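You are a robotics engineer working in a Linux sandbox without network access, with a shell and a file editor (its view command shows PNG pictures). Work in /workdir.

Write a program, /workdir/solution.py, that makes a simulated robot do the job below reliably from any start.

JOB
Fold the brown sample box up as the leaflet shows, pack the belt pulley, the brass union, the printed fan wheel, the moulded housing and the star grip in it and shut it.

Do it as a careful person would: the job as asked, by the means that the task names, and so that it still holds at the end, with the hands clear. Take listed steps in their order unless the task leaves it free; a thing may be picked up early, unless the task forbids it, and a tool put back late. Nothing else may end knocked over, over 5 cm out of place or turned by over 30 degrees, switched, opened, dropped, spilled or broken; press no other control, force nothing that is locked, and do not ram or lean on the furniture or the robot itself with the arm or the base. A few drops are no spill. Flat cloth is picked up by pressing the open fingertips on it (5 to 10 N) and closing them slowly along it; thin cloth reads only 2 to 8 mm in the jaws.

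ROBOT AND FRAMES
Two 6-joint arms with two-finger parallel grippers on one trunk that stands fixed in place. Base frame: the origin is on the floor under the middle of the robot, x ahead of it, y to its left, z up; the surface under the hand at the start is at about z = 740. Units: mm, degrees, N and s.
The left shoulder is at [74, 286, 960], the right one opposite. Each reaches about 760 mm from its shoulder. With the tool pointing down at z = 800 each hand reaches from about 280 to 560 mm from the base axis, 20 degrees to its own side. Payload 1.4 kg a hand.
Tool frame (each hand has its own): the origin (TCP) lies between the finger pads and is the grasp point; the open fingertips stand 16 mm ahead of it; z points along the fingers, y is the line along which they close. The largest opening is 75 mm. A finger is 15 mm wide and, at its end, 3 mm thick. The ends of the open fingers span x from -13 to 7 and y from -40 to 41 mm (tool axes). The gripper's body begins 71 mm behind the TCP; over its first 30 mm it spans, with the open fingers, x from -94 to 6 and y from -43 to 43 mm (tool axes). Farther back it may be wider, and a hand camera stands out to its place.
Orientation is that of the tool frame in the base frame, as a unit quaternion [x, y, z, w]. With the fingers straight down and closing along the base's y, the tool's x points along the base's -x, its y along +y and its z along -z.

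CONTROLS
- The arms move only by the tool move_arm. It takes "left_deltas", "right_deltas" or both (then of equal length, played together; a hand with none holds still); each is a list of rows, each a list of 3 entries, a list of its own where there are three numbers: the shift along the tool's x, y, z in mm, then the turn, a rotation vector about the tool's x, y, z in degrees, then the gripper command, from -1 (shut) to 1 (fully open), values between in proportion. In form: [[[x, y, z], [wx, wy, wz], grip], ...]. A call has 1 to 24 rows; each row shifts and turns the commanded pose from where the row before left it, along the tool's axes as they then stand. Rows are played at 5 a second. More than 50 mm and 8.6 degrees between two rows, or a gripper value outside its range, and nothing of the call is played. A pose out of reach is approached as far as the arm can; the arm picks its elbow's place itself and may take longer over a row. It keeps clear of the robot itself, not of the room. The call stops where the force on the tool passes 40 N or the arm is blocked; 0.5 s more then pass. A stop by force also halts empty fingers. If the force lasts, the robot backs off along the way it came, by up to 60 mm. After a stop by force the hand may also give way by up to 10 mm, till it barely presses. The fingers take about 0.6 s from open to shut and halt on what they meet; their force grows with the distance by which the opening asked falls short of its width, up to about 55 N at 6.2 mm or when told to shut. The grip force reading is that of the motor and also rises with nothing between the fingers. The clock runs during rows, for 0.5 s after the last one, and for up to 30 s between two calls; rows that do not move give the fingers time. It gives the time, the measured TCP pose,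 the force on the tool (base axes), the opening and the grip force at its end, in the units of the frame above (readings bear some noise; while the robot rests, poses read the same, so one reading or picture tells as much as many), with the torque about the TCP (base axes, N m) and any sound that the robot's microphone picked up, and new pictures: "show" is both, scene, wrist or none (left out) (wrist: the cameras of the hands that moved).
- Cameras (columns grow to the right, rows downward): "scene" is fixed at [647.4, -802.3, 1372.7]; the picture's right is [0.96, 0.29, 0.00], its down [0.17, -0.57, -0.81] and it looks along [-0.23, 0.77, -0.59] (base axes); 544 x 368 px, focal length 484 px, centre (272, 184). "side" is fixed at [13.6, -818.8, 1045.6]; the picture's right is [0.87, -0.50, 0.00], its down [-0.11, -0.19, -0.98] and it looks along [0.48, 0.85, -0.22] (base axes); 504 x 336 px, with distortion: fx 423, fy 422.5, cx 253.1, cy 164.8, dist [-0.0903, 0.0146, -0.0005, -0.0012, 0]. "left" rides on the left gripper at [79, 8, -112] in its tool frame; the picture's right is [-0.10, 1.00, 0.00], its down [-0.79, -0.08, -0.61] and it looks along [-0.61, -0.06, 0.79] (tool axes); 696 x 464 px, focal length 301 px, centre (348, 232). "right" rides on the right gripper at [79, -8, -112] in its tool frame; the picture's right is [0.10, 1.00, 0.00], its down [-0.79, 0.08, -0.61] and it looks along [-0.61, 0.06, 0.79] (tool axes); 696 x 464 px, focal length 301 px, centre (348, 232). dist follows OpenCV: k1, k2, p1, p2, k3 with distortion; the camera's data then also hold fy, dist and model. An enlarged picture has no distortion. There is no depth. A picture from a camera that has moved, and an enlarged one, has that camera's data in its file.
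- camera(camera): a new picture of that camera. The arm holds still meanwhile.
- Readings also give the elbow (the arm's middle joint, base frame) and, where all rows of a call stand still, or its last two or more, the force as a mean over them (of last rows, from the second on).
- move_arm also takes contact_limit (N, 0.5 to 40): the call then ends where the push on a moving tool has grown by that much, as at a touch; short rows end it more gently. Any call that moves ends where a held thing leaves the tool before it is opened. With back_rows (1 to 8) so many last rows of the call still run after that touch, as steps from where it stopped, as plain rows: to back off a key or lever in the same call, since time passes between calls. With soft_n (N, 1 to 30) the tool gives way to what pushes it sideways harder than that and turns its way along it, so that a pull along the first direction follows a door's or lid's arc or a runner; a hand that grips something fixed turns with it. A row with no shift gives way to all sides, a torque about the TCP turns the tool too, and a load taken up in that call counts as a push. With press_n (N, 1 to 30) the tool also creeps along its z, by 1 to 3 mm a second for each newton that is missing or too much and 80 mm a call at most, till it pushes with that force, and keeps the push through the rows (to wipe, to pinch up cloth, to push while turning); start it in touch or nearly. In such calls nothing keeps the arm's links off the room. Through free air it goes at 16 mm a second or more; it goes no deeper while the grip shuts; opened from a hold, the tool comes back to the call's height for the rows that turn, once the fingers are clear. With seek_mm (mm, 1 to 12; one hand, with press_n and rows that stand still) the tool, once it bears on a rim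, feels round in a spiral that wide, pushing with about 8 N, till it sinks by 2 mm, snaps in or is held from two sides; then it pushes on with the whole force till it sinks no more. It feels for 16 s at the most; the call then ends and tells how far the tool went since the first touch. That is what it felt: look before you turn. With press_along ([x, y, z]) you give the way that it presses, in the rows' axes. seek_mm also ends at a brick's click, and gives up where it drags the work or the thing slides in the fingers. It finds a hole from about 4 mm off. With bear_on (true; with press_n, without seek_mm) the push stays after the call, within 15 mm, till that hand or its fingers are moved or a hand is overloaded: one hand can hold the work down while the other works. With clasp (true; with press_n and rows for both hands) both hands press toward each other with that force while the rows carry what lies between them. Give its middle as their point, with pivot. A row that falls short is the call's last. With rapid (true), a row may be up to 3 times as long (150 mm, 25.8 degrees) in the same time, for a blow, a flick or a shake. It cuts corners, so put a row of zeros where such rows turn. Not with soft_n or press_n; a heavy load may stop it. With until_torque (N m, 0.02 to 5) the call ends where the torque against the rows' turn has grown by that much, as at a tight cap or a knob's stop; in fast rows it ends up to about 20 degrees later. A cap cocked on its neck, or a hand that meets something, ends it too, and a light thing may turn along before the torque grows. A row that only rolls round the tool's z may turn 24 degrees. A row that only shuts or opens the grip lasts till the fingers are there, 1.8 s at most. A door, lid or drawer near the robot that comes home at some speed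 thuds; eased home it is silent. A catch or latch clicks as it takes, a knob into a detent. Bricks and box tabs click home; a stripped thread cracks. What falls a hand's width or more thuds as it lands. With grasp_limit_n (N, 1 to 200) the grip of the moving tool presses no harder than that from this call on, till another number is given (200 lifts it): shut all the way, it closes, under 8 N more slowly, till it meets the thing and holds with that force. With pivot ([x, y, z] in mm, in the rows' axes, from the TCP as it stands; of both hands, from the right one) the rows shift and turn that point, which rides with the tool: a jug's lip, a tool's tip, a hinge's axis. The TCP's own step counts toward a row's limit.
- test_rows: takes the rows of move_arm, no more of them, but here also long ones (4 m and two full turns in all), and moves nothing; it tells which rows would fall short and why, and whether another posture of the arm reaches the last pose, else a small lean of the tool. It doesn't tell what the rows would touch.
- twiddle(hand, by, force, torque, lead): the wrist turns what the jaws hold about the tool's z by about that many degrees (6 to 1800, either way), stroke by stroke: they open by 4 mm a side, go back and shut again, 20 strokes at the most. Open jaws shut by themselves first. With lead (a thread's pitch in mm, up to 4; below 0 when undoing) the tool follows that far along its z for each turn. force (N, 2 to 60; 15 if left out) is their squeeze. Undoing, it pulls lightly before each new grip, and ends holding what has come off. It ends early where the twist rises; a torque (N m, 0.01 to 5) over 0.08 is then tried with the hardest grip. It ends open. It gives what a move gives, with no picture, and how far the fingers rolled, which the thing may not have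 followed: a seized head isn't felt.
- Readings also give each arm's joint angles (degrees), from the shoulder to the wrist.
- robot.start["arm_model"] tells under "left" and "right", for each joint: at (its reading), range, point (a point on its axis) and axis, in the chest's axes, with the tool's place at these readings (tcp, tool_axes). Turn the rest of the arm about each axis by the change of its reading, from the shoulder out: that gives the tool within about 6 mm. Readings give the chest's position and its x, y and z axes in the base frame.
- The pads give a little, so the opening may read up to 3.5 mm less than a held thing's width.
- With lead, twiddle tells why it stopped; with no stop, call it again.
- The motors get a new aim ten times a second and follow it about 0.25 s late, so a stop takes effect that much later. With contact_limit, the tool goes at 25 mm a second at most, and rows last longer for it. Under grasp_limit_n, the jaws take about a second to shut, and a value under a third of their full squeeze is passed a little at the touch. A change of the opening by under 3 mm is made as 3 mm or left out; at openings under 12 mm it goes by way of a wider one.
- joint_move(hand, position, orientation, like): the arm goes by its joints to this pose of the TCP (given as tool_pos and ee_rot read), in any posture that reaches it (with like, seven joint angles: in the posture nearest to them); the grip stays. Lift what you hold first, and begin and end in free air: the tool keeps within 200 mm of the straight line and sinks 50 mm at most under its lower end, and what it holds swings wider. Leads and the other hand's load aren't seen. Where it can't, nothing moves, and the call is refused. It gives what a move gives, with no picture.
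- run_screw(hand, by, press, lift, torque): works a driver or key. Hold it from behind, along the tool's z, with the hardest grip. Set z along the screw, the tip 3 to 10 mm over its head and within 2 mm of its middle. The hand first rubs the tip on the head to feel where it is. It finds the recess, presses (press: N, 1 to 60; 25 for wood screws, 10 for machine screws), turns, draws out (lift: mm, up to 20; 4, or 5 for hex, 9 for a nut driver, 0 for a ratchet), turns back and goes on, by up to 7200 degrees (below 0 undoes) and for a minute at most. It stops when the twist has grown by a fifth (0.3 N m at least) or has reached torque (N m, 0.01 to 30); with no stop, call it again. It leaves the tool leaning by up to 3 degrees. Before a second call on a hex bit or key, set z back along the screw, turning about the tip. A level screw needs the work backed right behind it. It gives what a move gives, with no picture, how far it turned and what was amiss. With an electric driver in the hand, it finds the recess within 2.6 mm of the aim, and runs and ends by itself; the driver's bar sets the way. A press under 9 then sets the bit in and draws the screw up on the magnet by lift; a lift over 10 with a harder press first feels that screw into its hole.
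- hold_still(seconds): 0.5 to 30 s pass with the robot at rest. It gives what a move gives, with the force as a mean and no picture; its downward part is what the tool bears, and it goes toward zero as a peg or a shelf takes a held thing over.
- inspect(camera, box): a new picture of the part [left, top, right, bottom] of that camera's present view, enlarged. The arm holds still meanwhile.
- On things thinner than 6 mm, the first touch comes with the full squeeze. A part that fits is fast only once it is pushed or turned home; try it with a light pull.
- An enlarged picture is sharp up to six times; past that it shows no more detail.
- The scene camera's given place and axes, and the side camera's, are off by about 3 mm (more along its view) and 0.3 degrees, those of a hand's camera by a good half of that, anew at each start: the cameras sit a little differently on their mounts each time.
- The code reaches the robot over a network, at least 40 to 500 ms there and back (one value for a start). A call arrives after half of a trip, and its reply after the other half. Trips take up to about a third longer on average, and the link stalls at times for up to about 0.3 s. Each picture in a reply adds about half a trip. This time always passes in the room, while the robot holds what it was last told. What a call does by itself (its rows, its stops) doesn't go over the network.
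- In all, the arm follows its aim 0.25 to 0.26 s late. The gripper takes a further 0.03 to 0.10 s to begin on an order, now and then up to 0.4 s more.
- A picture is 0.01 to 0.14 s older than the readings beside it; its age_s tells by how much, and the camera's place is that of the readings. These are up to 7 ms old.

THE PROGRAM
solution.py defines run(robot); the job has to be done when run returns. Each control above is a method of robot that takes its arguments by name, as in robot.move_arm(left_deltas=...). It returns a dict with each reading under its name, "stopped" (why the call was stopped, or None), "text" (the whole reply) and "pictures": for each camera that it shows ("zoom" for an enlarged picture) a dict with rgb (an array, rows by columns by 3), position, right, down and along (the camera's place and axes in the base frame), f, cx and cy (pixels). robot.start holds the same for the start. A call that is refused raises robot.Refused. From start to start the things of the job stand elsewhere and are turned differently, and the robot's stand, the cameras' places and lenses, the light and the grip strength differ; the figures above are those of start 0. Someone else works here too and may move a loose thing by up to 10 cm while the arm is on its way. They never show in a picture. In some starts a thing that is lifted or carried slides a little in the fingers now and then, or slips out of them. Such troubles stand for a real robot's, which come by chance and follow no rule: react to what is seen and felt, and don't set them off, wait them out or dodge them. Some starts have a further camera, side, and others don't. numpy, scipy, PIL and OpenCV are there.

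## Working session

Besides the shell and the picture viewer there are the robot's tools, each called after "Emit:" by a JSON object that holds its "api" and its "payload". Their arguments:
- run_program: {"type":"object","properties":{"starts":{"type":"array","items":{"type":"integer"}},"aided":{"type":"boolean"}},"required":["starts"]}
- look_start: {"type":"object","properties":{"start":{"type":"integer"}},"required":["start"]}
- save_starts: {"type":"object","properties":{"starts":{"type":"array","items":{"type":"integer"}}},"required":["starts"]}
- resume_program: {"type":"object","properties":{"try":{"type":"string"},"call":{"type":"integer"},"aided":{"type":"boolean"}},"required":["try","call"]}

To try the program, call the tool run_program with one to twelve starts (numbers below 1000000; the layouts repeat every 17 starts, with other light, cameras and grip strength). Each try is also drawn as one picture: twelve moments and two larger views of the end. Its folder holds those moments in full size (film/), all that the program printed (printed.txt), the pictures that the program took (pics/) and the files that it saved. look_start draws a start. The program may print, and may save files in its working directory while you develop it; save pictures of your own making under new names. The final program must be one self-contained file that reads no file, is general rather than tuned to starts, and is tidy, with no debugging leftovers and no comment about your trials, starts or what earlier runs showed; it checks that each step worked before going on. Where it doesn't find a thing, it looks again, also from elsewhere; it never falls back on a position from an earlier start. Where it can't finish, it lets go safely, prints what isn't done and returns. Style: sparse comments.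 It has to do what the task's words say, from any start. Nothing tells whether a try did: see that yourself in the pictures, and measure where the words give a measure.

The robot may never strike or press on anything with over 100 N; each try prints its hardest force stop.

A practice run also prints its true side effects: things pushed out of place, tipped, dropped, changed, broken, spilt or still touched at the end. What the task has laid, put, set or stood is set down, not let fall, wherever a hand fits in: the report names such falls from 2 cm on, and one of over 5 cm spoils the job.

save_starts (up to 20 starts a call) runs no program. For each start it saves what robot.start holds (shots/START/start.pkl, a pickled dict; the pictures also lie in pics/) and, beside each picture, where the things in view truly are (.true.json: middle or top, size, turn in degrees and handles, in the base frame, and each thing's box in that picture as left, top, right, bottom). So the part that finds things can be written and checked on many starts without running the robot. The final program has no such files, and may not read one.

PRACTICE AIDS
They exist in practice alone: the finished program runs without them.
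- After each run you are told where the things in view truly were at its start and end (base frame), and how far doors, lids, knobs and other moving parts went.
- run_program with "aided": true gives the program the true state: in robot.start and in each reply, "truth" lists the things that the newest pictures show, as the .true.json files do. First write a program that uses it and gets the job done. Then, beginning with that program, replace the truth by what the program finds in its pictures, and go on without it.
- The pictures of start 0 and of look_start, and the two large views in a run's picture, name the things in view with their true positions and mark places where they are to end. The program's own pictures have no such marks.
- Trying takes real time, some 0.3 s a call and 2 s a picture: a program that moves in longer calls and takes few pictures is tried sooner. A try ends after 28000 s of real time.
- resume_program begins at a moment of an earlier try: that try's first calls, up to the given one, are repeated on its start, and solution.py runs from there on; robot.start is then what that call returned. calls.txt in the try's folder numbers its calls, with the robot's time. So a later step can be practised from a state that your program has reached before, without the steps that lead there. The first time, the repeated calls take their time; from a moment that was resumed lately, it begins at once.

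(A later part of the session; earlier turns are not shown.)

```bash
cd /workdir && sed -n 420,980p src/f_job.py
```

```text
        def rear(u, z, push=(0, 0), width=0, **more):
            """The finger on the box's side, with its tip at u, z."""
            return tip_at(R, A([u, 50, z]), width, [push[0], 0, push[1]], A([0, width / 2 * np.sign(R[0, 1]), 16]), **more)

        def edge(a, force=1.8, gap=0, **more):
            push = A([cos(8), sin(8)]) * force / sin(a + 8)
            return rear(-73.5 - gap - 98 * cos(a), 98 * sin(a) - np.interp(a, [40, 90], [12, 22]), push, **more)

        def over(b):
            n = A([cos(b), -sin(b)])
            u, z = A([-69, 46.9]) + 33 * A([sin(b), cos(b)]) - 2 * n
            return rear(u, z, 6 * n + [.8, 0], max(0, min(u + 80, b)), speed=6)

        def hook(a, force=0, clear=0, **more):
            width = np.interp(a, [40, 70], [75, 30])
            return tip_at(R, A([-69.5 - clear - 95 * cos(a), np.interp(a, [30, 70], [20, 45]), 95 * sin(a) - 9]), width, A([cos(15), 0, sin(15)]) * force / sin(a + 15),
                          A([0, -width / 2 * np.sign(R[0, 1]), 16]), **more)

        def side(angle, width=0, out=0, push=(0, 0, 0), **more):
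            F = self.flap('right side', angle)
            return Way(hand(at(F, [14 + out, 0, 0]) + X * 18, -F[:3, 0], -X), width, push, **more)
        lean_out = self.world.angle('right side')
        hold = [side(lean_out, 30, 60), side(lean_out, 30, speed=12), side(lean_out), side(lean_out), side(lean_out, push=[-1, 0, -12])]
        self.arrive({o: hold[0], k: rear(-85, 110, width=75)})
        start = self.world.angle('front')
        self.go({o: hold[1:], k: [hook(start, 0, 7).shifted(Z * 30)]})
        rep(self, 'held', o, names=['front', 'right side', 'right front ear'])  #D
        self.holds_card(o)
        self.go({k: hook(start, 0, 7, speed=12)})
        self.go({k: [hook(start, 1.5, speed=5)] + [hook(a, 1.9, speed=8) for a in np.linspace(start + 8, 82, 6)]})
        rep(self, 'hooked', k, names=['front', 'top'])  #D
        self.go({k: [hook(60, speed=15), hook(40, speed=15), hook(40, 0, 5).shifted(Z * 25), edge(40, 0, 8).shifted(Z * 25)]}, rest=1)
        rep(self, 'let go', k, names=['front', 'top'])  #D
        self.go({k: [edge(40, 0, 8, speed=12), edge(40, 1, speed=5)] + [edge(a, speed=8) for a in np.linspace(50, 90, 5)]})
        self.go({o: side(90, push=[-1, 0, -12], speed=8)})
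        names = ['front', 'top', 'inner', 'left front ear', 'left side', 'right front ear', 'right side']  #D
        rep(self, 'up', k, names=names)  #D
        for b in (30, 60, 90):
            self.go({k: [over(b - 15), over(b)]})
            rep(self, f'b{b}', k, names=names, zoom=([-60, 0, 40], 220))  #D
        for _ in range(6):
            self.go({k: [rear(-38, 38, [.5, -7], 40, speed=4), rear(-39, 28, [0, -6], 34, speed=4)]}, rest=1)
            rep(self, 'z28', k, names=names, zoom=([-60, 0, 40], 220))  #D
            if at(self.here(k).M, TIP)[2] < 36:
                break
            self.go({k: rear(-38, 45, [1, -3], 42, speed=5)}, rest=5)
            rep(self, 'eased', k, names=names)  #D
        wall = tip_at(R, A([-65.6, 50, 14]), push=-2 * Z)
        for _ in range(3):
            for force in (5, 7.5, 10):
                self.go({k: rear(-41, 14, [0, -force], 30, speed=5)}, rest=1)
                rep(self, 'z14', k, names=names, zoom=([-60, 0, 40], 220))  #D
                if at(self.here(k).M, TIP)[2] < 18:
                    break
            self.go({k: [rear(-71 + w, 14, [0, -2], w, speed=3) for w in (20, 10)] + [wall]}, rest=3)
            rep(self, 'shut', k, names=names, zoom=([-60, 0, 40], 220))  #D
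            if self.hands.reply[k + '_width'] < 11:
                break
        self.holds_card(k)
        self.go({o: [side(90), side(90, 30), side(90, 30), side(90, 30, 60)]})
        clicks, spot = self.hands.clicks, at(self.here(k).M, TIP) * [1, 0, 0] + [0, -45, 50]
        for u in (0, 3, -3):
            press = [tip_at(inward(o, 50), spot + [u, 0, up], 0, -Z * f, speed=v) for up, f, v in ((14, 0, 20), (0, 0, 6), (0, 8, 6), (0, 21, 6))]
            self.go({o: press[:2]})
            self.hands.limit = 10
            self.go({o: press[2:], k: wall}, rest=3)
            rep(self, 'seat', o, names=names)  #D
            self.go({o: [press[1], press[0].but(speed=6)]})
            if self.hands.clicks > clicks:
                break
        self.hands.limit = 200
        self.go({k: [wall.but(width=36, push=np.zeros(3))] * 3})
        self.go({o: press[1:]}, rest=2)
        rep(self, 'seat', o, names=names)  #D
        self.go({o: [press[1], press[0], press[0].shifted([0, -40, 30])], k: [wall.but(width=36, push=np.zeros(3)).shifted(Z * z) for z in (0, 0, 60)]})
        rep(self, 'free', o, names=names)  #D
        for name, angle in (('front', 89.6), ('top', 85), ('inner', 94)):
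            self.world.expect(name, angle, 1.5)
        for name in ('left side', 'right side', 'left front ear', 'right front ear'):
            self.world.expect(name, 89.3, .7)
        self.world.loosen(6, 4)
        check(self.hands.clicks > clicks, 'the tabs did not click home')

    def overlook(self, u=0):
        """Looks at the box with the free hands."""
        self.world.loosen(4, 2)
        self.arrive({k: tip_at(facing(lean(-90 * s, 78), [-1, .6 * s, 0]), [u + 25, 105 * s, 100], 75)
                     for k, s in SIGN.items() if k != self.holder})

    def clasp(self, k, width=0, out=0, push=(0, 0, 0), **more):
        """A grip on the double front wall, the hand leaning out to its side."""
        R = facing(lean(-90 * SIGN[k], 48), Y * SIGN[k])
        return tip_at(R, A([-65.6, 54 * SIGN[k], 28 + out]), width, push, **more)

    def take_hold(self, k):
        if self.holder != k:
            o = OTHER[k]
            self.let_go()
            self.travel({k: self.clasp(k, 40, 42), o: tip_at(inward(o, 80), [30, 125 * SIGN[o], 95], 75)})
            self.go({k: [self.clasp(k, 40, speed=15), self.clasp(k), self.clasp(k), self.clasp(k, push=(0, 0, -10))]})
            self.holds_card(k)
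            self.holder = k

    def let_go(self):
        k, self.holder = self.holder, None
        if k:
            self.go({k: [self.clasp(k), self.clasp(k, 36), self.clasp(k, 36), self.clasp(k, 36, 45)]})

    def tow(self):
        """Draws the tray away from the robot by a side wall, till there is room for a grip on the front wall."""
        B = self.world.box()
        k, shift = 'left' if B[1, 3] > 0 else 'right', X * (345 - B[0, 3])

        def grip(width, up=0, **more):
            return tip_at(rot(Y, 18) @ inward(k, 90), A([0, 91.3 * SIGN[k], 30 + up]), width, **more)
        self.travel({k: grip(36, 45)})
        self.go({k: [grip(36, speed=15), grip(0), grip(0)]}, rest=2)
        self.holds_card(k)
        self.world.place(pose(None, shift) @ B)
        self.go({k: [grip(0, speed=12), grip(0), grip(36), grip(36), grip(36, 45)]})
        self.world.loosen(10, 6)

    def slide(self, goal):
        """Slides the tray there by its front wall, and keeps hold of it."""
        if self.world.box()[0, 3] < 305:
            self.tow()
            self.overlook()
        k = 'left' if goal[1, 3] > self.world.box()[1, 3] + 20 else 'right'
        self.take_hold(k)
        self.go({k: [self.clasp(k), self.clasp(k, speed=12).moved(inv(self.world.box()) @ goal)]}, rest=1)
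        self.world.place(goal)
        self.world.loosen(5, 2)

    def squeeze_ear(self, k):
        """Folds a back ear flat against its side wall, so that it springs back to square."""
        s, name = SIGN[k], f'{k} back ear'

        def jaws(u, inner, outer=99, z=24, drag=0, **more):
            return tip_at(inward(k, 90), [u + 5, s * (inner + outer) / 2, z], outer - inner, (-drag, 0, 0), **more)
        self.travel({k: jaws(98, 55, z=65)})
        self.go({k: [jaws(98, 55, speed=15), jaws(66, 55, drag=.5, speed=8), jaws(42, 56, 96, drag=1, speed=8),
                     jaws(32, 66, 93, drag=1, speed=5), jaws(30, 82.7, 92.7, drag=.5)]}, rest=2)
        rep(self, 'ear flat', k, names=[name], zoom=([50, s * 70, 20], 160))  #D
        self.go({k: [jaws(32, 66, 95), jaws(45, 55, speed=10), jaws(76, 55, speed=10), jaws(76, 55, z=70)]})
        self.world.expect(name, 90, 2)
        rep(self, 'ear rest', k, names=[name])  #D

    def square_ears(self):
        self.home = pose(None, (340, 0, TABLE))
        self.slide(self.home)
        for k in SIGN:
            self.take_hold(OTHER[k])
            self.overlook(20)
            self.go({OTHER[k]: self.clasp(OTHER[k], push=(0, 0, -10))})
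            self.squeeze_ear(k)

    def raise_back(self):
        k, o = 'right', 'left'
        s = SIGN[k]
        self.take_hold(o)
        R = facing(lean(-55 * s, 38), lean(-145 * s, 0))

        def behind(back, lid=0, force=0, gap=0, tilt=0, **more):
            F = about(Y, -tilt, [-70, 0, 0]) @ flap_frame(f'{k} wing', {**self.world.angles(), 'back': back, 'lid': lid, f'{k} wing': 0})
            M, pt = touching(R, F, 14, -10 * s, 38.4, apart=gap)
            return Way(M, 0, (F[:3, 2] - .5 * s * Y) * force, pt, **more)
        under = behind(0, gap=15, tilt=20)
        self.travel({k: under.shifted([-10, 50 * s, 30])})
        self.go({o: self.clasp(o, speed=6).moved(about(Y, -20, [-70, 0, 0]))})
        self.go({k: [under.shifted([-10, 50 * s, 5], speed=12), under.but(speed=12)]})
        rep(self, 'under', k, names=['back', 'lid'], zoom=([120, 0, 40], 300))  #D
        self.go({o: [self.clasp(o, speed=6), self.clasp(o, push=(1, 0, -10))], k: behind(38, force=1.3, speed=8)})
        self.go({k: [behind(a, 7, 1.4, speed=12) for a in (55, 70, 82, 90)] + [behind(90, 20, 2.2, speed=8)]}, rest=1)
        rep(self, 'back up', k, names=['back', 'lid', 'right back ear', 'left back ear'], zoom=([80, 0, 80], 300))  #D
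        away = behind(38, 2, gap=12)
        self.go({k: [behind(75, 8, speed=15), behind(42, 2, speed=15), away, away.shifted([0, 60 * s, 10]), away.shifted([-70, 65 * s, 60])]})
        self.world.expect('back', 39, 5)
        self.world.expect('lid', 2, 2)
        rep(self, 'rest', k, names=['back', 'lid', 'right wing'], zoom=([120, 0, 90], 220))  #D

    def fold_tuck(self):
        """Lifts the lid on one finger till the tuck lies in line with the jaws, then pinches and turns it."""
        k, low = 'right', self.world.angle('back')
        self.take_hold(OTHER[k])

        def grip(back, angle, width=0, r=20, lift=0, **more):
            F = flap_frame('tuck', {**self.world.angles(), 'back': back, 'tuck': angle})
            return Way(hand(at(F, [r, 0, lift]) + Y * 55 * SIGN[k], -F[:3, 0] * cos(47) - Y * sin(47) * SIGN[k], -Y * SIGN[k]), width, **more)

        def under(t):
            back, angle, width = low + (68 - low) * t, 65 - 53 * t, 68 - 44 * t
            return grip(back, angle, width, 4 + 15 * t, width / 2 - 38 * sin(angle) - 2, speed=14)
        self.travel({k: grip(low, 65, 68, 52, -15)}, ceiling=150)
        self.go({k: [grip(low, 65, 68, 4, -15, speed=12)] + [under(t) for t in (0, .33, .66, 1)]}, rest=2)
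        rep(self, 'lifted', k, names=['tuck', 'back', 'lid'], zoom=([120, 0, 90], 260))  #D
        self.go({k: grip(68, 12)}, rest=2)
        rep(self, 'pinched', k, names=['tuck', 'back', 'lid'], zoom=([120, 0, 90], 260))  #D
        self.holds_card(k)
        self.go({k: [grip(b, a, speed=20) for b, a in ((60, 35), (52, 58), (45, 82), (42, 106), (42, 128))]}, rest=1)
        rep(self, 'turned', k, names=['tuck', 'back', 'lid'], zoom=([120, 0, 90], 260))  #D
        self.holds_card(k)
        self.go({k: [grip(42, 100, speed=20), grip(42, 70, speed=20), grip(42, 70, 30), grip(42, 70, 30), grip(42, 70, 30, 55)]})
        self.world.expect('tuck', 69, 4)
        self.world.expect('back', 38, 4)
        self.let_go()

    def at_wings(self, down, way, *args, **more):
        """Both hands' ways at the wings, with the lid rocked that much of the way down to the table."""
        D = blend(folded(self.world.angles())['lid'], np.eye(4), down, CREASES['back'][1])
        return {k: way(k, *args, **more).seen_from(D) for k in SIGN}

    def flatten_wing(self, k, hold):
        """With the lid on the table: pushes a wing over till it lies on the lid."""
        s, push = SIGN[k], partial(wing_push, k)
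        force, outside = 6.3 if self.world.angle(f'{k} wing') < 78 else 3, push(35, 0, 68, 50, 22, speed=8)
        names = ['left wing', 'right wing']  #D
        self.go({OTHER[k]: hold.but(push=(0, 2.5 * s, -16)), k: [push(66, 0, 68, r=22, speed=5), outside]})
        for _ in range(3):
            rep(self, 'open', k, outside.pt, names=names, zoom=([180, 0, 30], 220))  #D
            self.go({k: push(66, 1.5, r=22, speed=6)})
            lead = self.track(*[{k: push(a, force, r=r, speed=5)} for a, r in ((80, 22), (100, 22), (120, 24), (140, 27))])[k]
            rep(self, f'lead {I(lead)}', k, names=names)  #D
            if -32 < lead[1] * s < 14:
                break
            self.go({k: [push(120, 0, r=55), push(50, 0, 68, 50, 68), push(35, 0, 68, 50, 50), outside]})
        self.go({k: [push(158, 5.8, speed=5), push(174, 12, speed=5)], OTHER[k]: hold.but(push=(0, s, -12))}, rest=2)
        rep(self, 'flat', k, names=names, zoom=([120, 0, 60], 260))  #D

    def fold_wings(self):
        """Bends both wings up, rocks the lid on to the table and lays them flat, so that they spring back to square."""
        both, first = self.at_wings, {k: np.clip(self.world.angle(f'{k} wing'), 36, 80) for k in SIGN}

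        def grip(k, t, *args, **more):
            return wing_grip(k, first[k] + (80 - first[k]) * t, *args, **more)
        names = ['left wing', 'right wing', 'back', 'lid', 'tuck']  #D
        self.travel(both(0, grip, 0, 60, 58, -15), ceiling=110)
        self.go(both(0, grip, 0, 60, 16, -15, speed=12), rest=2)
        self.go(legs(both(0, grip, 0, 30, 16, -8), both(0, grip, 0)), rest=2)
        rep(self, 'pinched', 'left', names=names, zoom=([120, 0, 60], 260))  #D
        for k in SIGN:
            self.holds_card(k)
        self.go(legs(*[both(t, grip, t, speed=15) for t in (.25, .5, .75, 1)]), rest=1)
        rep(self, 'rocked', 'left', names=names, zoom=([120, 0, 60], 260))  #D
        self.flatten_wing('left', grip('right', 1, speed=8))
        self.flatten_wing('right', wing_push('left', 174, 0))
        self.go(legs(*[both(1, wing_push, a, f, speed=8) for a, f in ((160, 3), (130, 1.5), (105, .5), (90, 0))],
                     both(1, grip, 1, 22, 22, 4), both(1, grip, 1, 0, 22)), rest=2)
        self.go(legs(*[both(t, grip, 1, 0, 22, speed=15) for t in (.66, .33, 0)]), rest=1)
        rep(self, 'rocked back', 'left', names=names, zoom=([120, 0, 60], 260))  #D
        self.go(legs(both(0, grip, 1, 26, 22), both(0, grip, 1, 26, 22), both(0, grip, 1, 26, 62)))
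        self.world.expect('back', self.world.angle('back') - 4, 3)
        for k in SIGN:
            self.world.expect(f'{k} wing', 82, 4)
        rep(self, 'rest', names=names, zoom=([120, 0, 60], 260))  #D

    def nudge_wings(self):
        """Leaves both wings leaning in, so that they will pass between the side walls."""
< truncated lines 259-280 >
...- 10 * (HULL[:, 0] > 10)
        for azimuth in range(0, 360, 5):
            R = facing(-Z, lean(azimuth, 0))
            flat = part @ R[:2, :2]
            centre = R[:2, :2] @ (flat.min(0) + flat.max(0)) / 2
            width = np.ptp(flat[:, 1])
            for tilt, spare in ((0, 20), (0, 10), (15, 20), (30, 20), (-20, 20), (-30, 20)):
                way = tip_at(R @ rot(Y, -tilt), A([*centre, level + 3.5 + abs(tilt) / 20]), min(75, width + spare))
                q = self.world.joints(k, way.M)
                cost = width + max(tilt / 2, -tilt) - spare * .7 + abs(q[5] - 40) / 40 - 3 * min(room(k, way.M) - 8, 0)
                cost += 5 * max(0, *platform - at(fk(k, q), HULL)[:, 0]) - 2 * min(clearance(way.M, way.width, obstacles), 8)
                options.append((cost, way))
        return min(options, key=lambda option: option[0])[1]

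    def pick(self, k, part, parts, on_card):
        """The way in which the hand has taken the part, and the other parts."""
        way = self.grasp(k, part, [p for p in parts if p is not part])
        self.travel({k: way.shifted(Z * 66, width=75)}, 70, np.eye(4), look=True)
        seen = self.parts_seen(k, on_card)
        others = [p for p in seen + parts if is_new(p, [part])]
        for part in [p for p in seen if not is_new(p, [part])][:1]:
            way = self.grasp(k, part, others)
            self.go({k: [way.shifted(Z * 66), way.shifted(Z * 30), way.but(speed=10)]}, np.eye(4), rest=1)
            if apart(self.hands.where(k), way.M) < 10:
                self.hands.squeeze(k, 25)
                rep(self, f'took {I(middle(part))} {way.width:.0f}', k)  #D
                if self.hands.reply[k + '_width'] > 10:
                    return way.but(width=0), others
            self.go({k: [way.but(speed=8), way, way.shifted(Z * 66)]}, np.eye(4))
        return None, others

    def fetch(self, k, part, parts, deliver, on_card=False):
        """Picks the part up and delivers it. False if it has slipped out on the way."""
        B = self.world.box()
        u, v, _ = at(inv(B), [*middle(part), TABLE])
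        if self.has_tray() and abs(v) < 140 and (u > 70 or u < -80 and B[0, 3] < 385):
            self.slide(B @ pose(None, -Y * np.sign(v) * (160 - abs(v)) if u > 0 else X * (400 - B[0, 3])))
            self.let_go()
            self.scan(*SIGN)
        way, others = self.pick(k, part, parts, on_card)
        if way is None:
            self.missed.append(part)
            return True
        try:
            deliver(k, way, others)
            return True
        except Slipped:
            rep(self, 'slipped', k)  #D
            self.slips += 1
            check(self.slips < 12, 'the parts keep slipping out of the fingers')
            way = Way(self.hands.where(k))
            self.go({k: [way, way.shifted(Z * (TABLE + 90 - way.M[2, 3]))]}, np.eye(4))
            return False
        finally:
            self.hands.limit = 200

    def set_down(self, k, way, frame=None):
        self.go({k: [way.shifted(Z * 12, speed=12), way.but(speed=5, push=-2 * Z)]}, frame, rest=2, carrying=True)
        rep(self, 'put', k)  #D
        if self.hands.reply[k + '_width'] < 10:
            raise Slipped('the hand is empty')
        check(at(self.here(k).M, TIP)[2] < 22, 'the part cannot be set down')
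        way = way.but(width=self.hands.reply[k + '_width'] + 9)
        self.go({k: [way.but(push=-2 * Z)] * 3 + [way, way.shifted(Z * 20, speed=10), way.shifted(Z * 62)]}, frame)

    def put(self, k, way, others):
        s, R = SIGN[k], way.M[:3, :3]
        if R[2, 0] > .1:  # leaning back, the hand would not fit into the tray
            return self.set_aside(k, way, others)
        u, v = max(self.spots, key=lambda spot: spot[1] * s)
        goal = tip_at(rot(Z, 90 * s - np.degrees(np.arctan2(R[1, 0], R[0, 0]))) @ R, A([u, v, at(way.M, TIP)[2] - TABLE + 2.8]), 0)
        if not self.in_tray(way.M[:2, 3]):
            self.travel({k: goal.shifted([0, 160 * s - v, 22])}, 28, carrying=True, look=True)
            hits, misses = self.votes[k].sum(1)
            check(misses < 15 + hits / 2, 'the box has moved')
        self.travel({k: goal.shifted(Z * 22)}, 28, carrying=True)
        self.set_down(k, goal)
        self.spots.remove((u, v))

    def in_tray(self, p):
        return (abs(at(inv(self.world.box()), [*p, TABLE])[:2]) < [80, 91]).all()

    def tidy_tray(self):
        """Picks up what has fallen into the tray and sets it down in a free place."""
        for k, s in [*SIGN.items()] * 2:
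            self.travel({k: tip_at(facing(-Z, Y * s), A([0, 10 * s, 105]), 75)}, look=True)
            seen = self.parts_seen(k, True)
            packed = at(self.world.box(), [(*spot, 0) for spot in SPOTS if spot not in self.spots] + [(0, 999, 0)])[:, :2]
            strays = [p for p in seen if self.in_tray(middle(p)) and cdist([middle(p)], packed).min() > 22]
            mine = [p for p in strays if self.can_take(k, p)]
            if mine and self.spots:
                self.fetch(k, mine[0], seen, self.put, True)
            self.scan(k)
            if k == 'right' and not strays:
                break

    def pack(self):
        self.scan(*SIGN)
        for x, y in ((290, 290), (400, 260), (270, 330), (300, 400), (420, 420), (470, 250)):
            for k in SIGN:
                while self.spots:
                    self.scan(k, x=x, y=y)
                    seen = self.parts_seen(k)
                    mine = [p for p in seen if self.can_take(k, p) and not self.in_tray(middle(p))]
                    if not mine:
                        break
                    if not self.fetch(k, mine[0], seen, self.put):
                        self.scan(*SIGN)
                        self.tidy_tray()
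        check(not self.spots, 'not all parts were found')

    def brace(self, k, push=(0, 0, 0), up=0):
        """A fingertip on top of the side wall, which keeps the tray from sliding."""
        return tip_at(facing(lean(-100 * SIGN[k], 28), -X), A([-30, SIGN[k] * self.ledge, 47 + up]), 0, push, speed=8)

    def take_brace(self, k):
        for self.ledge in (86.5, 82.5, 78.5):
            self.go({k: [self.brace(k, up=14), self.brace(k), self.brace(k, (1.5, -.7 * SIGN[k], -14))]})
            rep(self, 'brace', k)  #D
            if at(self.here(k).M, TIP)[2] > 41:
                return
            self.go({k: self.let_up(k, 70 - at(self.here(k).M, TIP)[2])})
        raise Failed('the finger slips off the side wall')

    def drop_brace(self, k):
        way = self.brace(k)
        self.go({k: [way, way.shifted([0, 16 * SIGN[k], 8]), way.shifted([0, 35 * SIGN[k], 70], speed=30)]})

    def swing_lid(self, k):
        """Astride the lid, the hand swings it over till the tuck hangs above the front wall."""
        o, s = OTHER[k], SIGN[k]

        def astride(back, lid, force=0, gap=0, **more):
            azimuth, dip, roll, r, v = (np.interp(back + lid, [40, 100, 112, 150], values) for values in (
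                [68, 90, 90, 90], [28, 52, 52, 52], [40, 0, 0, -12], [100, 94, 94, 97], [58, 58, 58, -52]))
            z = lean(-s * azimuth, dip)
            R = facing(z, s * np.cross(lean(0, roll), z))
            F = flap_frame('lid', {**self.world.angles(), 'back': back, 'lid': lid})
            M, pt = touching(R, F, r, v * np.sign(F[1, 1]) * s, 127.5, 87.5, gap, 37.5 * np.sign(R[0, 1]))
            return Way(M, 75, F[:3, 2] * force, pt, **more)
        back, lid = self.world.angle('back'), self.world.angle('lid')
        start = astride(back, lid, gap=10)
        names = ['back', 'lid', 'tuck', 'left wing', 'right wing']  #D
        self.travel({k: start.shifted([-15, 45 * s, 15]), o: self.brace(o, up=20)}, ceiling=130)
        self.look(o)
        self.take_brace(o)
        self.go({k: start.but(speed=12)})
        rep(self, 'astride', o, names=names, zoom=([120, 0, 60], 260))  #D
        self.go({k: [astride(a, max(lid, 5), 1.3, speed=12) for a in (50, 65, 80, 90) if a > back]
                 + [astride(90, max(lid, 22), 2.2, speed=10)]})
        self.go({k: [astride(90, max(lid, a), 1.7, speed=10) for a in (35, 48, 60, 64)], o: self.brace(o, (.5, .7 * s, -14))})
        rep(self, f'l64 {I(self.here(k).M[:3, 3] - astride(90, 64).M[:3, 3])}', o, names=names, zoom=([60, -60, 50], 150, 'scene'))  #D
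        check(apart(self.here(k).M, astride(90, 64).M) < 24, 'the lid does not come down')

    def guide_tuck(self, k):
        """The front finger bends the tuck in over the front wall while the rear one brings the lid down. True if it went in."""
        o, s = OTHER[k], SIGN[k]
        corner = A([4, -37.5 * s, 15])

        def shoehorn(u, z, roll, back, down):
            R = facing(-Y * s * cos(52) - rot(Y, -roll) @ Z * sin(52), Y * s)
            return tip_at(R, A([u, -52 * s, z]), 75, (back, 0, -down), corner, torque=Y * .075 * down, speed=4)

        def pad():
            return at(self.here(k).M, corner)
        names = ['back', 'lid', 'tuck', 'left wing', 'right wing']  #D
        u, z = -49, 60
        u, z = u + OFF[0], z + OFF[1]  #D
        for _ in range(4):
            self.go({k: shoehorn(-84, z + 15, 12, 0, 2), o: self.brace(o, (0, 0, -16))}, rest=1)
            lead = z + 14 - pad()[2]
            rep(self, f'before {I(pad())}', k, names=names)  #D
            for force in (.4, 1.3, 2.2, 3.1):
                self.go({k: shoehorn(u, z + 2 + np.clip(lead, -6, 6), 12, force, 2.5)}, rest=1)
                lead += .7 * (z - pad()[2])
                rep(self, f'push {u} {force} {I(pad())}', k, names=names)  #D
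                if pad()[0] > u - 3:
                    break
            if pad()[0] < u - 12:  # the tuck has run against the front wall
                z += 4
            else:
                self.go({k: [shoehorn(u - 1, z - 5, 13, min(force - 2, -1), 3.5), shoehorn(-53, 44, 13, -1.8, 5)]}, rest=1)
                rep(self, f'down {I(pad())}', k, names=names, zoom=([0, 0, 60], 200))  #D
                if pad()[2] < 50:
                    break
                u, z = u + (4 if pad()[0] < -49 else -4), z - 2
            self.go({k: [shoehorn(-60, 66, 12, -1, 2), shoehorn(-84, 77, 12, -1, 2)]})
        else:
            return False
        self.go({k: shoehorn(-65, 46, 10, -3.5, 3.5)}, rest=1)
        rep(self, f'forth {I(pad())}', k, names=names)  #D
        self.go({k: [shoehorn(-68, 57, 0, -3, 3.5), shoehorn(-85, 60, -2, -2, 2.5), shoehorn(-85, 63, -2, -1, 1.5)]}, rest=1)
        rep(self, f'off {I(pad())}', k, names=names, zoom=([-20, 0, 60], 220))  #D
        self.drop_brace(o)
        self.go({k: shoehorn(-85, 51, -2, -1, 7)}, rest=1)
        rep(self, f'low {I(pad())}', k, names=names)  #D
        self.go({k: [shoehorn(-85, 55, -2, 0, 1), shoehorn(-85, 80, -2, 0, 0)]})
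        rep(self, 'up', k, names=names, zoom=([-20, 0, 60], 220))  #D
        return True

    def leave_lid(self, k):
        """Draws the hand up beyond the reach of a lid that may spring open, then to its side."""
        way = self.here(k)
        self.go({k: [way.shifted(Z * 12, speed=5), way.shifted(Z * (210 - way.M[2, 3]), speed=15)]})
        self.go({k: self.station(k, 340, 230)}, np.eye(4))

    def shut(self):
        k, o = 'right', 'left'
        if not self.at_home(20, 7):
            self.straighten()
        if self.world.angle('lid') < 28:
            self.nudge_wings()
            self.overlook(70)
            rep(self, 'looked', 'left', names=['left wing', 'right wing', 'back'], zoom=([120, 0, 60], 260))  #D
        R, spot = facing(lean(-90 * SIGN[k], 65), Y * SIGN[k]), A([-52, 0, 50])
        if self.world.angle('lid') < 74:
            self.swing_lid(k)
            if not self.guide_tuck(k):
                self.leave_lid(k)
                self.drop_brace(o)
                for name, angle in (('back', 49), ('lid', 45), ('tuck', 66)):
                    self.world.expect(name, angle, 5)
                raise Failed('the tuck does not go in')
        else:
            self.travel({k: tip_at(R, spot + Z * 55, 26)})
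        self.go({k: [tip_at(R, spot + Z * up, 26, -Z * f, speed=v) for up, f, v in ((35, 0, 15), (0, 3, 5), (0, 10, 4))]}, rest=2)
        rep(self, 'pressed', k, names=['back', 'lid', 'tuck', 'left wing', 'right wing'], zoom=([-20, 0, 60], 220))  #D
        self.go({k: tip_at(R, spot + Z * 2, 26, speed=5)})
        self.leave_lid(k)
        for name, angle in (('back', 90), ('lid', 92), ('tuck', 87)):
            self.world.expect(name, angle, 3)

    def steps(self):
        return [Step('find the box', self.calibrate),
                Step('make room', self.clear),
                Step('straighten the blank', self.straighten),
                *[Step(f'raise the {k} side', partial(self.raise_side, k), 0, {f'{k} side': 50}) for k in SIGN],
                *[Step(f'fold the {k} ears in', partial(self.fold_ears, k), 0, {f'{k} front ear': 40, f'{k} back ear': 50}) for k in SIGN],
                Step('roll the front wall', self.roll_front, 0, {'front': 80, 'top': 60, 'inner': 60}),
                Step('square the back ears', self.square_ears, 60, {f'{k} back ear': 81 for k in SIGN}),
                Step('raise the back wall', self.raise_back, 90, {'back': 20}),
                Step('fold the tuck', self.fold_tuck, 90, {'tuck': 45}),
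                Step('fold the wings', self.fold_wings, 90, {f'{k} wing': 62 for k in SIGN}),
                Step('pack the parts', self.pack, 70),
                Step('shut the lid', self.shut, 0, {'back': 80, 'lid': 85})]

    def reached(self, step):
        return all(self.world.angle(name) > angle for name, angle in step.least.items())

    def attempt(self, step, tries=4):
        """Does the step and sees whether it has worked. Gives the trouble if it cannot be done."""
        for i in range(tries):
            try:
                if i:
                    self.recover(step)
                if not (i and step.least and self.reached(step)):
                    step.action()
                if step.u is not None:
                    self.overlook(step.u)
                    self.refold(step.least, [k for k in SIGN if k != self.holder])
                    rep(self, 'seen ' + I(map(self.world.angle, step.least)), names=step.least)  #D
                    check(self.reached(step), 'the card has sprung back')
                return None
            except (Failed, self.robot.Refused, np.linalg.LinAlgError) as error:
                trouble = str(error)
                failed(self, i, error)  #D
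        return trouble


def run(robot):
    job = Job(robot)
    steps, trouble = job.steps(), None
    while steps and not trouble:
        trouble = job.attempt(steps[0])
        steps = steps[trouble is None:]
    with suppress(Failed, robot.Refused):
        job.withdraw() if trouble else job.scan(*SIGN)
    if trouble:
        print(f'Gave up: {trouble}. Not done: {", ".join(step.name for step in steps)}.')
    else:
        print('The box is folded, packed and shut.')
```

```bash
cd /workdir && cat src/d_move.py; grep "STOP 279" runs/090_start3402/log.txt; ls runs/090_start3402/pics | sed -n 1,400p | awk -F_ '$1>=274 && $1<=300' | tr '\n' ' '
```

```text
# ---------------------------------------------------------------- moving

class Way:
    """A true tool pose to pass, with the push (at the tool point pt) and the twist to be exerted there."""

    def __init__(self, M, width=None, push=(0, 0, 0), pt=TIP, torque=(0, 0, 0), speed=30, swing=False):
        self.M, self.width, self.speed, self.swing = M, width, speed, swing
        self.push, self.pt, self.torque = A(push, float), A(pt, float), A(torque, float)

    def but(self, **changes):
        return Way(**{**vars(self), **changes})

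    def moved(self, D, **changes):
        return self.but(M=D @ self.M, **changes)

    def shifted(self, d, **changes):
        return self.moved(pose(None, d), **changes)

    def seen_from(self, B):
        return self.moved(B, push=B[:3, :3] @ self.push, torque=B[:3, :3] @ self.torque)

    def load(self, k, q):
        joints, M = chain(k, q)
        p = at(M, self.pt)
        return A([axis @ (np.cross(p - J[:3, 3], self.push) / 1000 + self.torque) for axis, J in joints])


class Hands:
    def __init__(self, robot, world):
        self.robot, self.world, self.reply = robot, world, robot.start
        self.sent = {k: self.reading(k) for k in SIGN}
        self.width = {k: self.reply[k + '_width'] for k in SIGN}
        self.drift = {k: np.zeros(6) for k in SIGN}
        self.aim = {k: ik(k, self.sent[k])[0] for k in SIGN}
        self.load = {k: np.zeros(6) for k in SIGN}
        self.clicks, self.limit, self.lost = 0, 200, set()

    def reading(self, k):
        return pose(Rotation.from_quat(self.reply[k + '_ee_rot']).as_matrix(), self.reply[k + '_tool_pos'])

    def joints(self, k):
        q = ik(k, self.reading(k))[0]
        return q + sag(k, q) + .08 * (q - ik(k, self.sent[k])[0]) - [.1 * self.drift[k][0], 0, 0, 0, 0, 0]

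    def where(self, k):
        return self.world.tool(k, self.joints(k))

    def bearing(self, k):
        """The force that the hand exerts."""
        return -A(self.reply[k + '_ft_force'])

    def view(self, k):
        pic = self.reply['pictures'].get(k) or self.robot.camera(camera=k)['pictures'][k]
        return View(k, pic, self.reading(k), self.joints(k), self.reply[k + '_width'])

    def leg(self, k, way):
        """The way from the present aim as a function of 0..1, and the rows it needs."""
        q0, q1, load0 = self.aim[k], self.world.joints(k, way.M), self.load[k]
        M0, M1, load1 = fk(k, q0), fk(k, q1), way.load(k, q1)

        def point(t):
            q = q0 + (q1 - q0) * t if way.swing else ik(k, blend(M0, M1, t, way.pt))[0]
            return q, load0 + (load1 - load0) * t
        marks = [fk(k, q + load / STIFF) for q, load in map(point, np.linspace(0, 1, 7))]
        steps = [inv(a) @ b for a, b in zip(marks, marks[1:])]
        need = 6 * max(max(np.linalg.norm(D[:3, 3]) / way.speed,
                           np.linalg.norm(turn_of(D)) / min(7.2, 1.5 + way.speed / 3)) for D in steps)
        return point, max(1, int(np.ceil(need)))

    def move(self, plan, rest=0, look=False, **options):
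        """plan: for each hand a list of ways, played leg by leg together. False if the arm was stopped."""
        plan = {k: ways if isinstance(ways, list) else [ways] for k, ways in plan.items()}
        rows = {k: [] for k in plan}
        for i in range(max(map(len, plan.values()))):
            ways = {k: ways[min(i, len(ways) - 1)] for k, ways in plan.items()}
            legs = {k: self.leg(k, way) for k, way in ways.items()}
            n = max(need for _, need in legs.values())
            for k, way in ways.items():
                first = self.width[k]
                change = 0 if way.width is None else way.width - first
                stages = max(1, abs(change) // 3.5)
                for j in range(n):
                    self.width[k] = first + change * np.ceil(stages * (j + 1) / n) / stages
                    q, self.load[k] = legs[k][0]((j + 1) / n)
                    self.drift[k] = np.clip(self.drift[k] + (q - self.aim[k]) / .3, -1, 1)
                    self.aim[k] = q
                    q = q + 1.08 * self.load[k] / STIFF + FRICTION * self.drift[k]
                    rows[k].append((fk(k, np.clip(q, *LIMITS)), self.width[k]))
        return self.play({k: r + r[-1:] * (3 if look else rest) for k, r in rows.items()}, look, **options)

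    def squeeze(self, k, force):
        self.width[k], self.limit = 0, force
        self.send({k: [(self.sent[k], 0)] * 4})

    def commanded(self, k):
        """The commanded pose as the motors' effort gives it away."""
        q = ik(k, self.reading(k))[0]
        effort = Way(None, push=self.bearing(k), pt=np.zeros(3), torque=-A(self.reply[k + '_ft_torque']))
        return fk(k, q + effort.load(k, q) / STIFF)

    def resync(self, k):
        """In free air: makes sure that the robot's commanded pose is the one reckoned with here."""
        M = self.sent[k]
        with suppress(self.robot.Refused):
            self.reply = self.robot.joint_move(hand=k, position=M[:3, 3].tolist(), like=list(self.reply[k + '_joint angles']),
                                               orientation=Rotation.from_matrix(M[:3, :3]).as_quat().tolist())
            self.lost.discard(k)

    def send(self, rows, **options):
        for k in rows:
            options[k + '_deltas'] = []
            for M, width in rows[k]:
                D = inv(self.sent[k]) @ M
                d = np.r_[D[:3, 3], turn_of(D)]
                d /= max(1, np.linalg.norm(d[:3]) / 49, np.linalg.norm(d[3:]) / 8.5)
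                self.sent[k] = self.sent[k] @ twist(d)
                options[k + '_deltas'].append([d[:3].tolist(), d[3:].tolist(), float(np.clip(width / 37.5 - 1, -1, 1))])
        self.reply = self.robot.move_arm(grasp_limit_n=self.limit, **options)
        self.clicks += str(self.reply.get('heard')).count('click')

    def play(self, rows, look, carrying=False):
        """Plays the rows, taking up the thread again where the controller has cut in."""
        done, total, patience = 0, max(map(len, rows.values())), 4
        while done < total:
            last = done + 24 >= total
            self.send({k: r[done:done + 24] for k, r in rows.items()}, **({'show': 'wrist'} if look and last else {}))
            stop = self.reply['stopped']
            if stop:
                self.lost = set(SIGN) - set(rows)
                for k in SIGN:
                    if k in rows or apart(self.commanded(k), self.reading(k)) < apart(self.commanded(k), self.sent[k]) - 15:
                        self.sent[k] = self.reading(k)
                patience -= 1
                if carrying or 'left the tool' not in stop or patience < 0:
                    for k in rows:
                        self.aim[k], self.load[k] = ik(k, self.sent[k])[0], np.zeros(6)
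                    return False
                done = min(done + int(re.search(r'row (\d+)', stop)[1]) - 1, max(0, total - 3))
                continue
            done += 24
            for k in rows:
                if re.search(k + ' hand out of reach', self.reply['text']):
                    self.sent[k] = self.commanded(k)
                    self.lost.add(k)
                    if last and patience > 3:
                        rows, done, total, patience = {k: r[-1:] * 4 for k, r in rows.items()}, 0, 4, 3
        return True
STOP 279 stopped in row 9 (right hand): the force on the tool passed its limit at 40 N (the readings are from after the stop); the commanded pose is now the me
```

```bash
cd /workdir && ls runs/090_start3402/pics | wc -l; ls runs/090_start3402/pics | tail -130 | grep -v json | tr '\n' ' '; cat tmp/pp.py | head -20; sed -n 676,702p src/f_job.py
```

```text
254
156_right.png 157_left.png 157_right.png 165_left.png 165_right.png 188_left.png 188_right.png 193_left.png 202_right.png 207_right.png 215_right.png 223_left.png 223_right.png 253_left.png 253_right.png 254_left.png 254_right.png 262_left.png 262_right.png 263_left.png 263_right.png 264_left.png 264_right.png 302_left.png 302_right.png 303_left.png 303_right.png 304_left.png 305_left.png 306_left.png 307_left.png 312_left.png 316_left.png 317_left.png 322_left.png 326_left.png 327_right.png 328_right.png 336_left.png 336_right.png 337_left.png 337_right.png 343_left.png 343_right.png 344_left.png 344_right.png 345_left.png 345_right.png 346_left.png 347_right.png 348_right.png 352_right.png 357_right.png 358_right.png 362_right.png 366_right.png 367_right.png 372_right.png 376_left.png 376_right.png 380_left.png 380_right.png 382_left.png 401_left.png 401_right.png import cv2,numpy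 as np,os,sys,glob
d=sorted(glob.glob('/workdir/runs/'+sys.argv[1]+'*'))[-1]+'/pics/'
fs=[f for n in sys.argv[3].split(',') for f in glob.glob(d+n+'_'+sys.argv[2]+'*.png')]
c=int(sys.argv[4]) if len(sys.argv)>4 else 3
w=min(696,1392//c);h=w*2//3
ims=[cv2.resize(cv2.imread(f),(w,h),interpolation=cv2.INTER_AREA) for f in fs]
for im,f in zip(ims,fs): cv2.putText(im,os.path.basename(f)[:-4],(3,15),0,.5,(0,0,255),1)
while len(ims)%c: ims.append(ims[0]*0)
cv2.imwrite('/workdir/tmp/a.png',np.vstack([np.hstack(ims[i:i+c]) for i in range(0,len(ims),c)]))
    def nudge_wings(self):
        """Leaves both wings leaning in, so that they will pass between the side walls."""
        def push(angle, force=0, r=20, **more):
            return self.at_wings(0, wing_push, angle, force, 72, 0, r, **more)
        names = ['left wing', 'right wing', 'back', 'lid', 'tuck']  #D
        self.travel(push(66, r=56), ceiling=110)
        self.go(legs(push(45, speed=12), push(80, .6, speed=5), push(96, 1.5, speed=5), push(108, 2.2, speed=5)), rest=2)
        rep(self, 'nudged', 'left', names=names, zoom=([120, 0, 60], 260))  #D
        self.go(legs(push(100, .5, 36, speed=8), push(94, r=62)))
        self.world.expect('back', self.world.angle('back') - 2, 3)
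        for k in SIGN:
            self.world.expect(f'{k} wing', 98, 4)

    def can_take(self, k, part):
        x, y = middle(part) * [1, SIGN[k]]
        return x > 160 and y > 0 and np.hypot(x - 60, y - 300) < 600 and self.misses(part) < 3

    def misses(self, part):
        return sum(not is_new(part, [p]) for p in self.missed)

    def grasp(self, k, part, others):
        """The way to take a part across a narrow side, with room for the fingers and the arm."""
        level, obstacles, options = self.world.box()[2, 3], self.obstacles(others), []
        platform = 178 + 10 * self.misses(part) - 10 * (HULL[:, 0] > 10)
        for azimuth in range(0, 360, 5):
            R = facing(-Z, lean(azimuth, 0))
            flat = part @ R[:2, :2]
```

```bash
cd /workdir && python3 tmp/pp.py 090_start3402 right 327,328,347,348 2; ls runs/090_start3402/film; sed -n 276,283p runs/090_start3402/calls.txt
```

```text
00_0s.png
01_34s.png
02_73s.png
03_110s.png
04_157s.png
05_224s.png
06_286s.png
07_406s.png
08_558s.png
09_691s.png
10_810s.png
11_948s.png
276 739.8 s move_arm
277 741.4 s move_arm
278 746.9 s move_arm
279 749.7 s move_arm
280 752.3 s move_arm
281 753.1 s move_arm
282 753.9 s joint_move
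283 755.0 s move_arm
```

View /workdir/tmp/a.png

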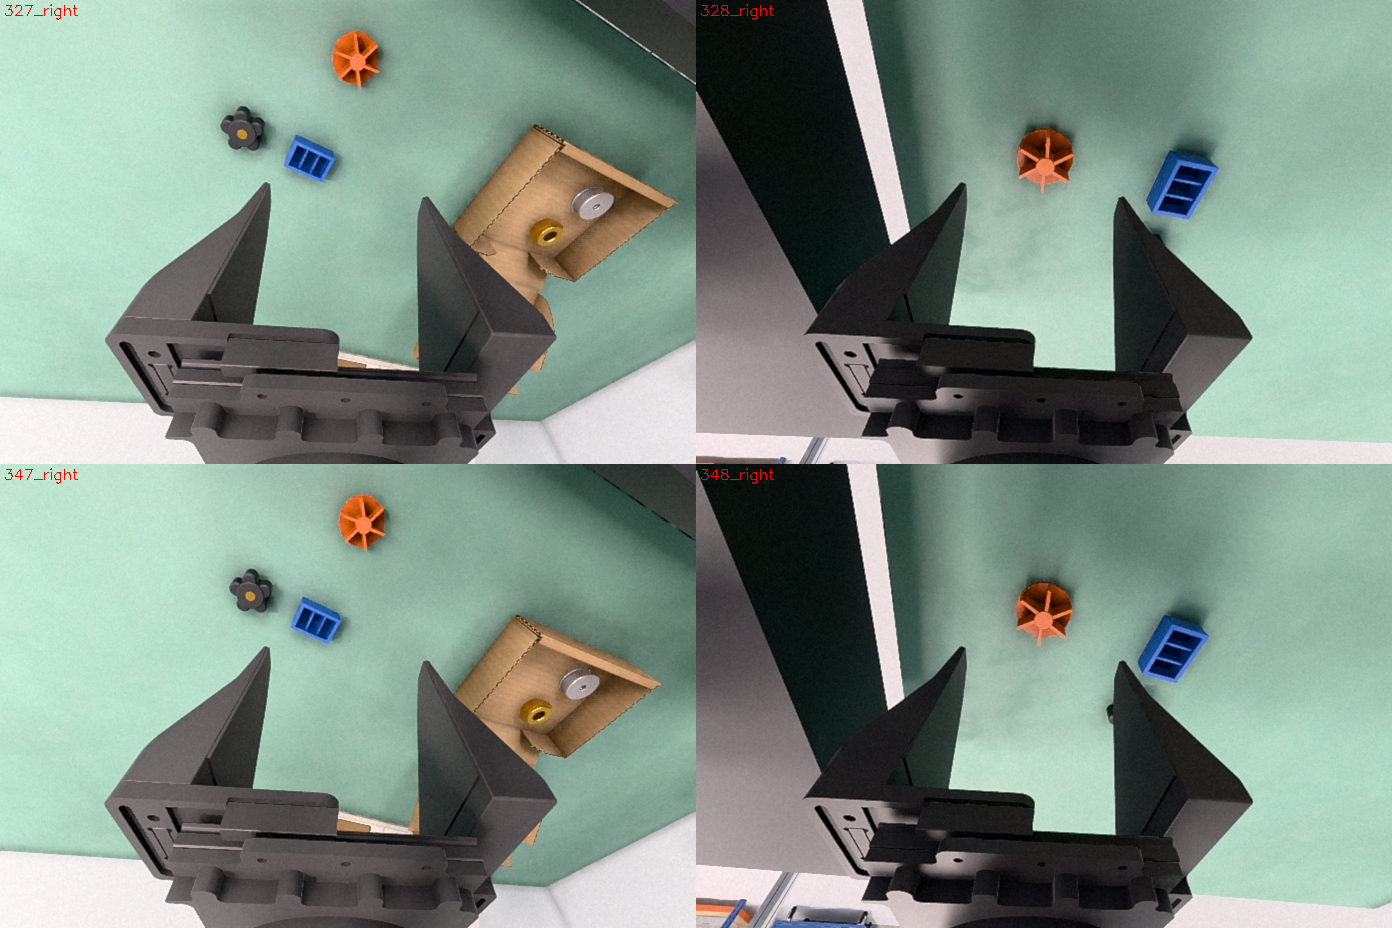

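```bash
cd /workdir && cat dev/y.py | head -150; cat dev/b
```

```text
import pickle,builtins,base64,zlib,traceback
np.set_printoptions(precision=1,suppress=True,linewidth=220)
_log=None;VIEWS=[];I=lambda v:' '.join(f'{x:.0f}' for x in v);DRY=False;FEED=False;ZOOM=True
def print(*a):
    global _log
    if _log is None: _log=open('log.txt','w')
    builtins.print(*a,file=_log,flush=True)
class Spy:
    def __init__(s,robot,n=0): s.r=robot;s.start=robot.start;s.Refused=robot.Refused;s.n=n;s.ang={};s.B=None;s.tilt=(0,0);s.things={};s.take(robot.start)
    def take(s,r):
        s.t=r.get('clock',0)
        for t in r.get('truth') or []:
            if 'now' in t: s.ang[t['name'][17:].replace('lid wing','wing').replace('wall top','top').replace(' wall','').replace('lid flap','tuck')]=(t['now'],s.n)
            elif t['name']=='brown sample box': s.B=pose(rot(Z,t['yaw']+90),[*t['centre'][:2],740]);s.tilt=(t['tilt'],t['centre'][2])
            s.things[t['name']]=t
        if r.get('stopped'): print('STOP',s.n,r['stopped'][:150])
        for l in r.get('text','').split('\n'):
            if 'truth' in l[:8]: continue
            if ('short' in l or 'clear of' in l) and not r.get('stopped'): print('SHORT',s.n,l[:200])
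            if l.startswith('heard'): print('SOUND',s.n,l[:120])
    def __getattr__(s,name):
        def f(**k):
            r=getattr(s.r,name)(**k);s.n+=1;s.take(r);return r
        return f
    def a(s,*names): return [(s.ang[n][0] if s.ang[n][1]==s.n else f'({s.ang[n][0]})') if n in s.ang else '?' for n in names]
def audit(j,plan):
    for k,v in plan.items():
        w=min(v,key=lambda w:room(k,w.M))
        if room(k,w.M)<1: print('LIMIT',j.robot.n,k,I(ik(k,w.M)[0]),round(ik(k,w.M)[1]))
    n=max(map(len,plan.values()));worst={}
    F=folded(j.world.angles());B=j.world.box();rim=at(B,np.einsum('nij,nj->ni',A([F[f] for f in FLAPS])[RIM_FLAP],np.c_[RIM,np.ones(len(RIM))])[:,:3])
    def low(k,v): worst[k]=min(worst.get(k,99),v)
    for i in range(n):
        M={k:plan[k][min(i,len(plan[k])-1)].M if k in plan else LAST.get(k,j.hands.where(k)) for k in SIGN}
        low('hands',gap(M['left'],M['right']))
        for k in plan:
            P=at(M[k],HULL);ax=at(M[k],[[-44,0,z] for z in range(-115,-240,-15)])
            low('beam '+k,np.hypot(np.maximum(P[:,0]-140,0),np.maximum(abs(P[:,2]-868)-22,0)).min()-28)
            low('table '+k,P[:,2].min()-745);low('box '+k,cdist(P[:-8],rim).min())
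    LAST.update({k:v[-1].M for k,v in plan.items()})
    for k,v in worst.items():
        if v<(15 if k=='hands' else 18 if 'table' in k else 8): print('CLASH',j.robot.n,k,round(v))
LAST={}
def spy_look(j,v):
    s=j.robot;w=j.world
    VIEWS.append(dict(n=s.n,k=v.k,pic=v.pic,tool=j.hands.reading(v.k),q=v.q,x=w.x.copy(),P=w.P.copy(),play=dict(w.play),ang=dict(s.ang),B=s.B,tilt=s.tilt,width=j.hands.reply[v.k+'_width']))
    if FEED:
        for n,(a,i) in s.ang.items():
            if i>=s.n-1 and abs(a-w.angle(n))>1.5: w.expect(n,a,2)
    return at(inv(w.box())@j.hands.where(v.k),TIP)
def spy_looked(j,v,b,g):
    d=at(inv(j.world.box())@j.hands.where(v.k),TIP)-b
    if j.robot.n>6 and (abs(d).max()>8 or g[1].sum()>12): print('  look',j.robot.n,v.k,g.sum(1),d)
def zoom(j,P,size,cam='side'):
    pics=j.pics;cam=cam if cam in pics else 'scene';c=pics[cam];C=hand(c['position'],c['along'],c['right'],(0,0,0));Pc=at(inv(C)@j.world.box(),P);m=project(c,Pc);h=size/2*c['f']/Pc[2];H,W=c['size']
    j.robot.inspect(camera=cam,box=[int(x) for x in (max(0,m[0]-h*W/H),max(0,m[1]-h),min(W,m[0]+h*W/H),min(H,m[1]+h))])
def rep(j,tag,k=None,pt=TIP,names=(),**kw):
    if 'zoom' in kw and ZOOM: zoom(j,*kw['zoom'])
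    s=j.robot;B=j.world.box();D=inv(B)@s.B if s.B is not None else np.eye(4)
    print(s.n,tag,*(['|',I(at(inv(B)@j.hands.where(k),pt)),'| F',I(B[:3,:3].T@j.hands.bearing(k)),'w',round(j.hands.reply[k+'_width'])] if k else []),'| dB',I([*D[:2,3],turn_of(D)[2],s.tilt[0]]),'|',*s.a(*names))
def snapshot(j):
    return dict(n=j.robot.n,t=j.robot.t,spy={k:getattr(j.robot,k) for k in('ang','B','things')},world=vars(j.world),hands={k:v for k,v in vars(j.hands).items() if k not in('robot','world','reply')},job={k:v for k,v in vars(j).items() if k not in('robot','world','hands','views')})
RESUME=None;RESUMES=[];TRIES=3;UNTIL=None
def run(robot):
    global RESUME
    st=None
    if RESUMES:
        sts=[(a,pickle.loads(zlib.decompress(base64.b64decode(b)))) for a,b in RESUMES]
        a,st=min(sts,key=lambda x:sum(np.linalg.norm(x[1]['hands']['sent'][k][:3,3]-robot.start[k+'_tool_pos']) for k in SIGN)*(1 if 't' not in x[1] else 0)+abs(x[1].get('t',robot.start['clock'])-robot.start['clock']));RESUME=(a,)
    spy=Spy(robot,st['n'] if st else 0)
    if st:
        spy.ang={**st['spy']['ang'],**spy.ang};spy.things={**st['spy']['things'],**spy.things};spy.B=st['spy']['B'] if spy.B is None else spy.B
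    j=Job(spy)
    if st: j.world.play=dict.fromkeys(FLAPS,2);vars(j.world).update(st['world']);vars(j.hands).update(st['hands']);vars(j).update(st['job'])
    else: j.pics={n:{**{k:v for k,v in c.items() if k!='rgb'},'size':c['rgb'].shape[:2]} for n,c in robot.start['pictures'].items()}
    steps=j.steps()
    try:
        for i,(n,step) in enumerate(zip(NAMES,steps)):
            if st and i<NAMES.index(RESUME[0]): continue
            MARKS[n]=pickle.dumps(snapshot(j));print('#',n,spy.n,round(spy.t))
            if st and RECOVER and n==RESUME[0]: j.recover(step)
            if n in HOOKS: HOOKS[n](j)
            if j.attempt(step,TRIES) or n==UNTIL: break
    except Exception: print(traceback.format_exc()[-700:])
    MARKS['end']=pickle.dumps(snapshot(j));pickle.dump(MARKS,open('marks.pkl','wb'));pickle.dump(VIEWS,open('views.pkl','wb'))
OFF=(0,0);TRACE=[];MARKS={};RECOVER=False;HOOKS={}
NAMES=['calibrate','clear','straighten','left side','right side','left ears','right ears','front','back ears','back','tuck','wings','pack','shut','press']
def failed(j,i,e):
    print('FAILED',j.robot.n,e,[f.name for f in traceback.extract_tb(e.__traceback__)][1:]);MARKS[f'fail{sum(k.startswith("fail") for k in MARKS)}']=pickle.dumps(snapshot(j))
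#!/usr/bin/env python3
"""dev/b [until=STEP] [from=RUN:MARK[:STEP]] [NAME=value ...]  builds a dev solution.py"""
import sys,glob,pickle,zlib,base64,ast
s=''.join(open(f).read() for f in sorted(glob.glob('/workdir/src/[a-y]*.py')))+open('/workdir/dev/y.py').read()
for a in sys.argv[1:]:
    k,v=a.split('=',1)
    if k=='until': s+=f'UNTIL={v!r}\n'
    elif k=='from':
        r,m,*st=v.split(':');d=sorted(glob.glob(f'/workdir/runs/{r}*'))[-1];b=pickle.load(open(d+'/marks.pkl','rb'))[m]
        s+=f'RESUMES.append(({(st or [m])[0]!r},{base64.b64encode(zlib.compress(b)).decode()!r}))\n';print('resume',d.split('/')[-1],'call',pickle.loads(b)['n'])
    elif k=='add': s+=open(v).read()
    else: s+=f'{k}={v}\n'
ast.parse(s);open('/workdir/solution.py','w').write(s)
```

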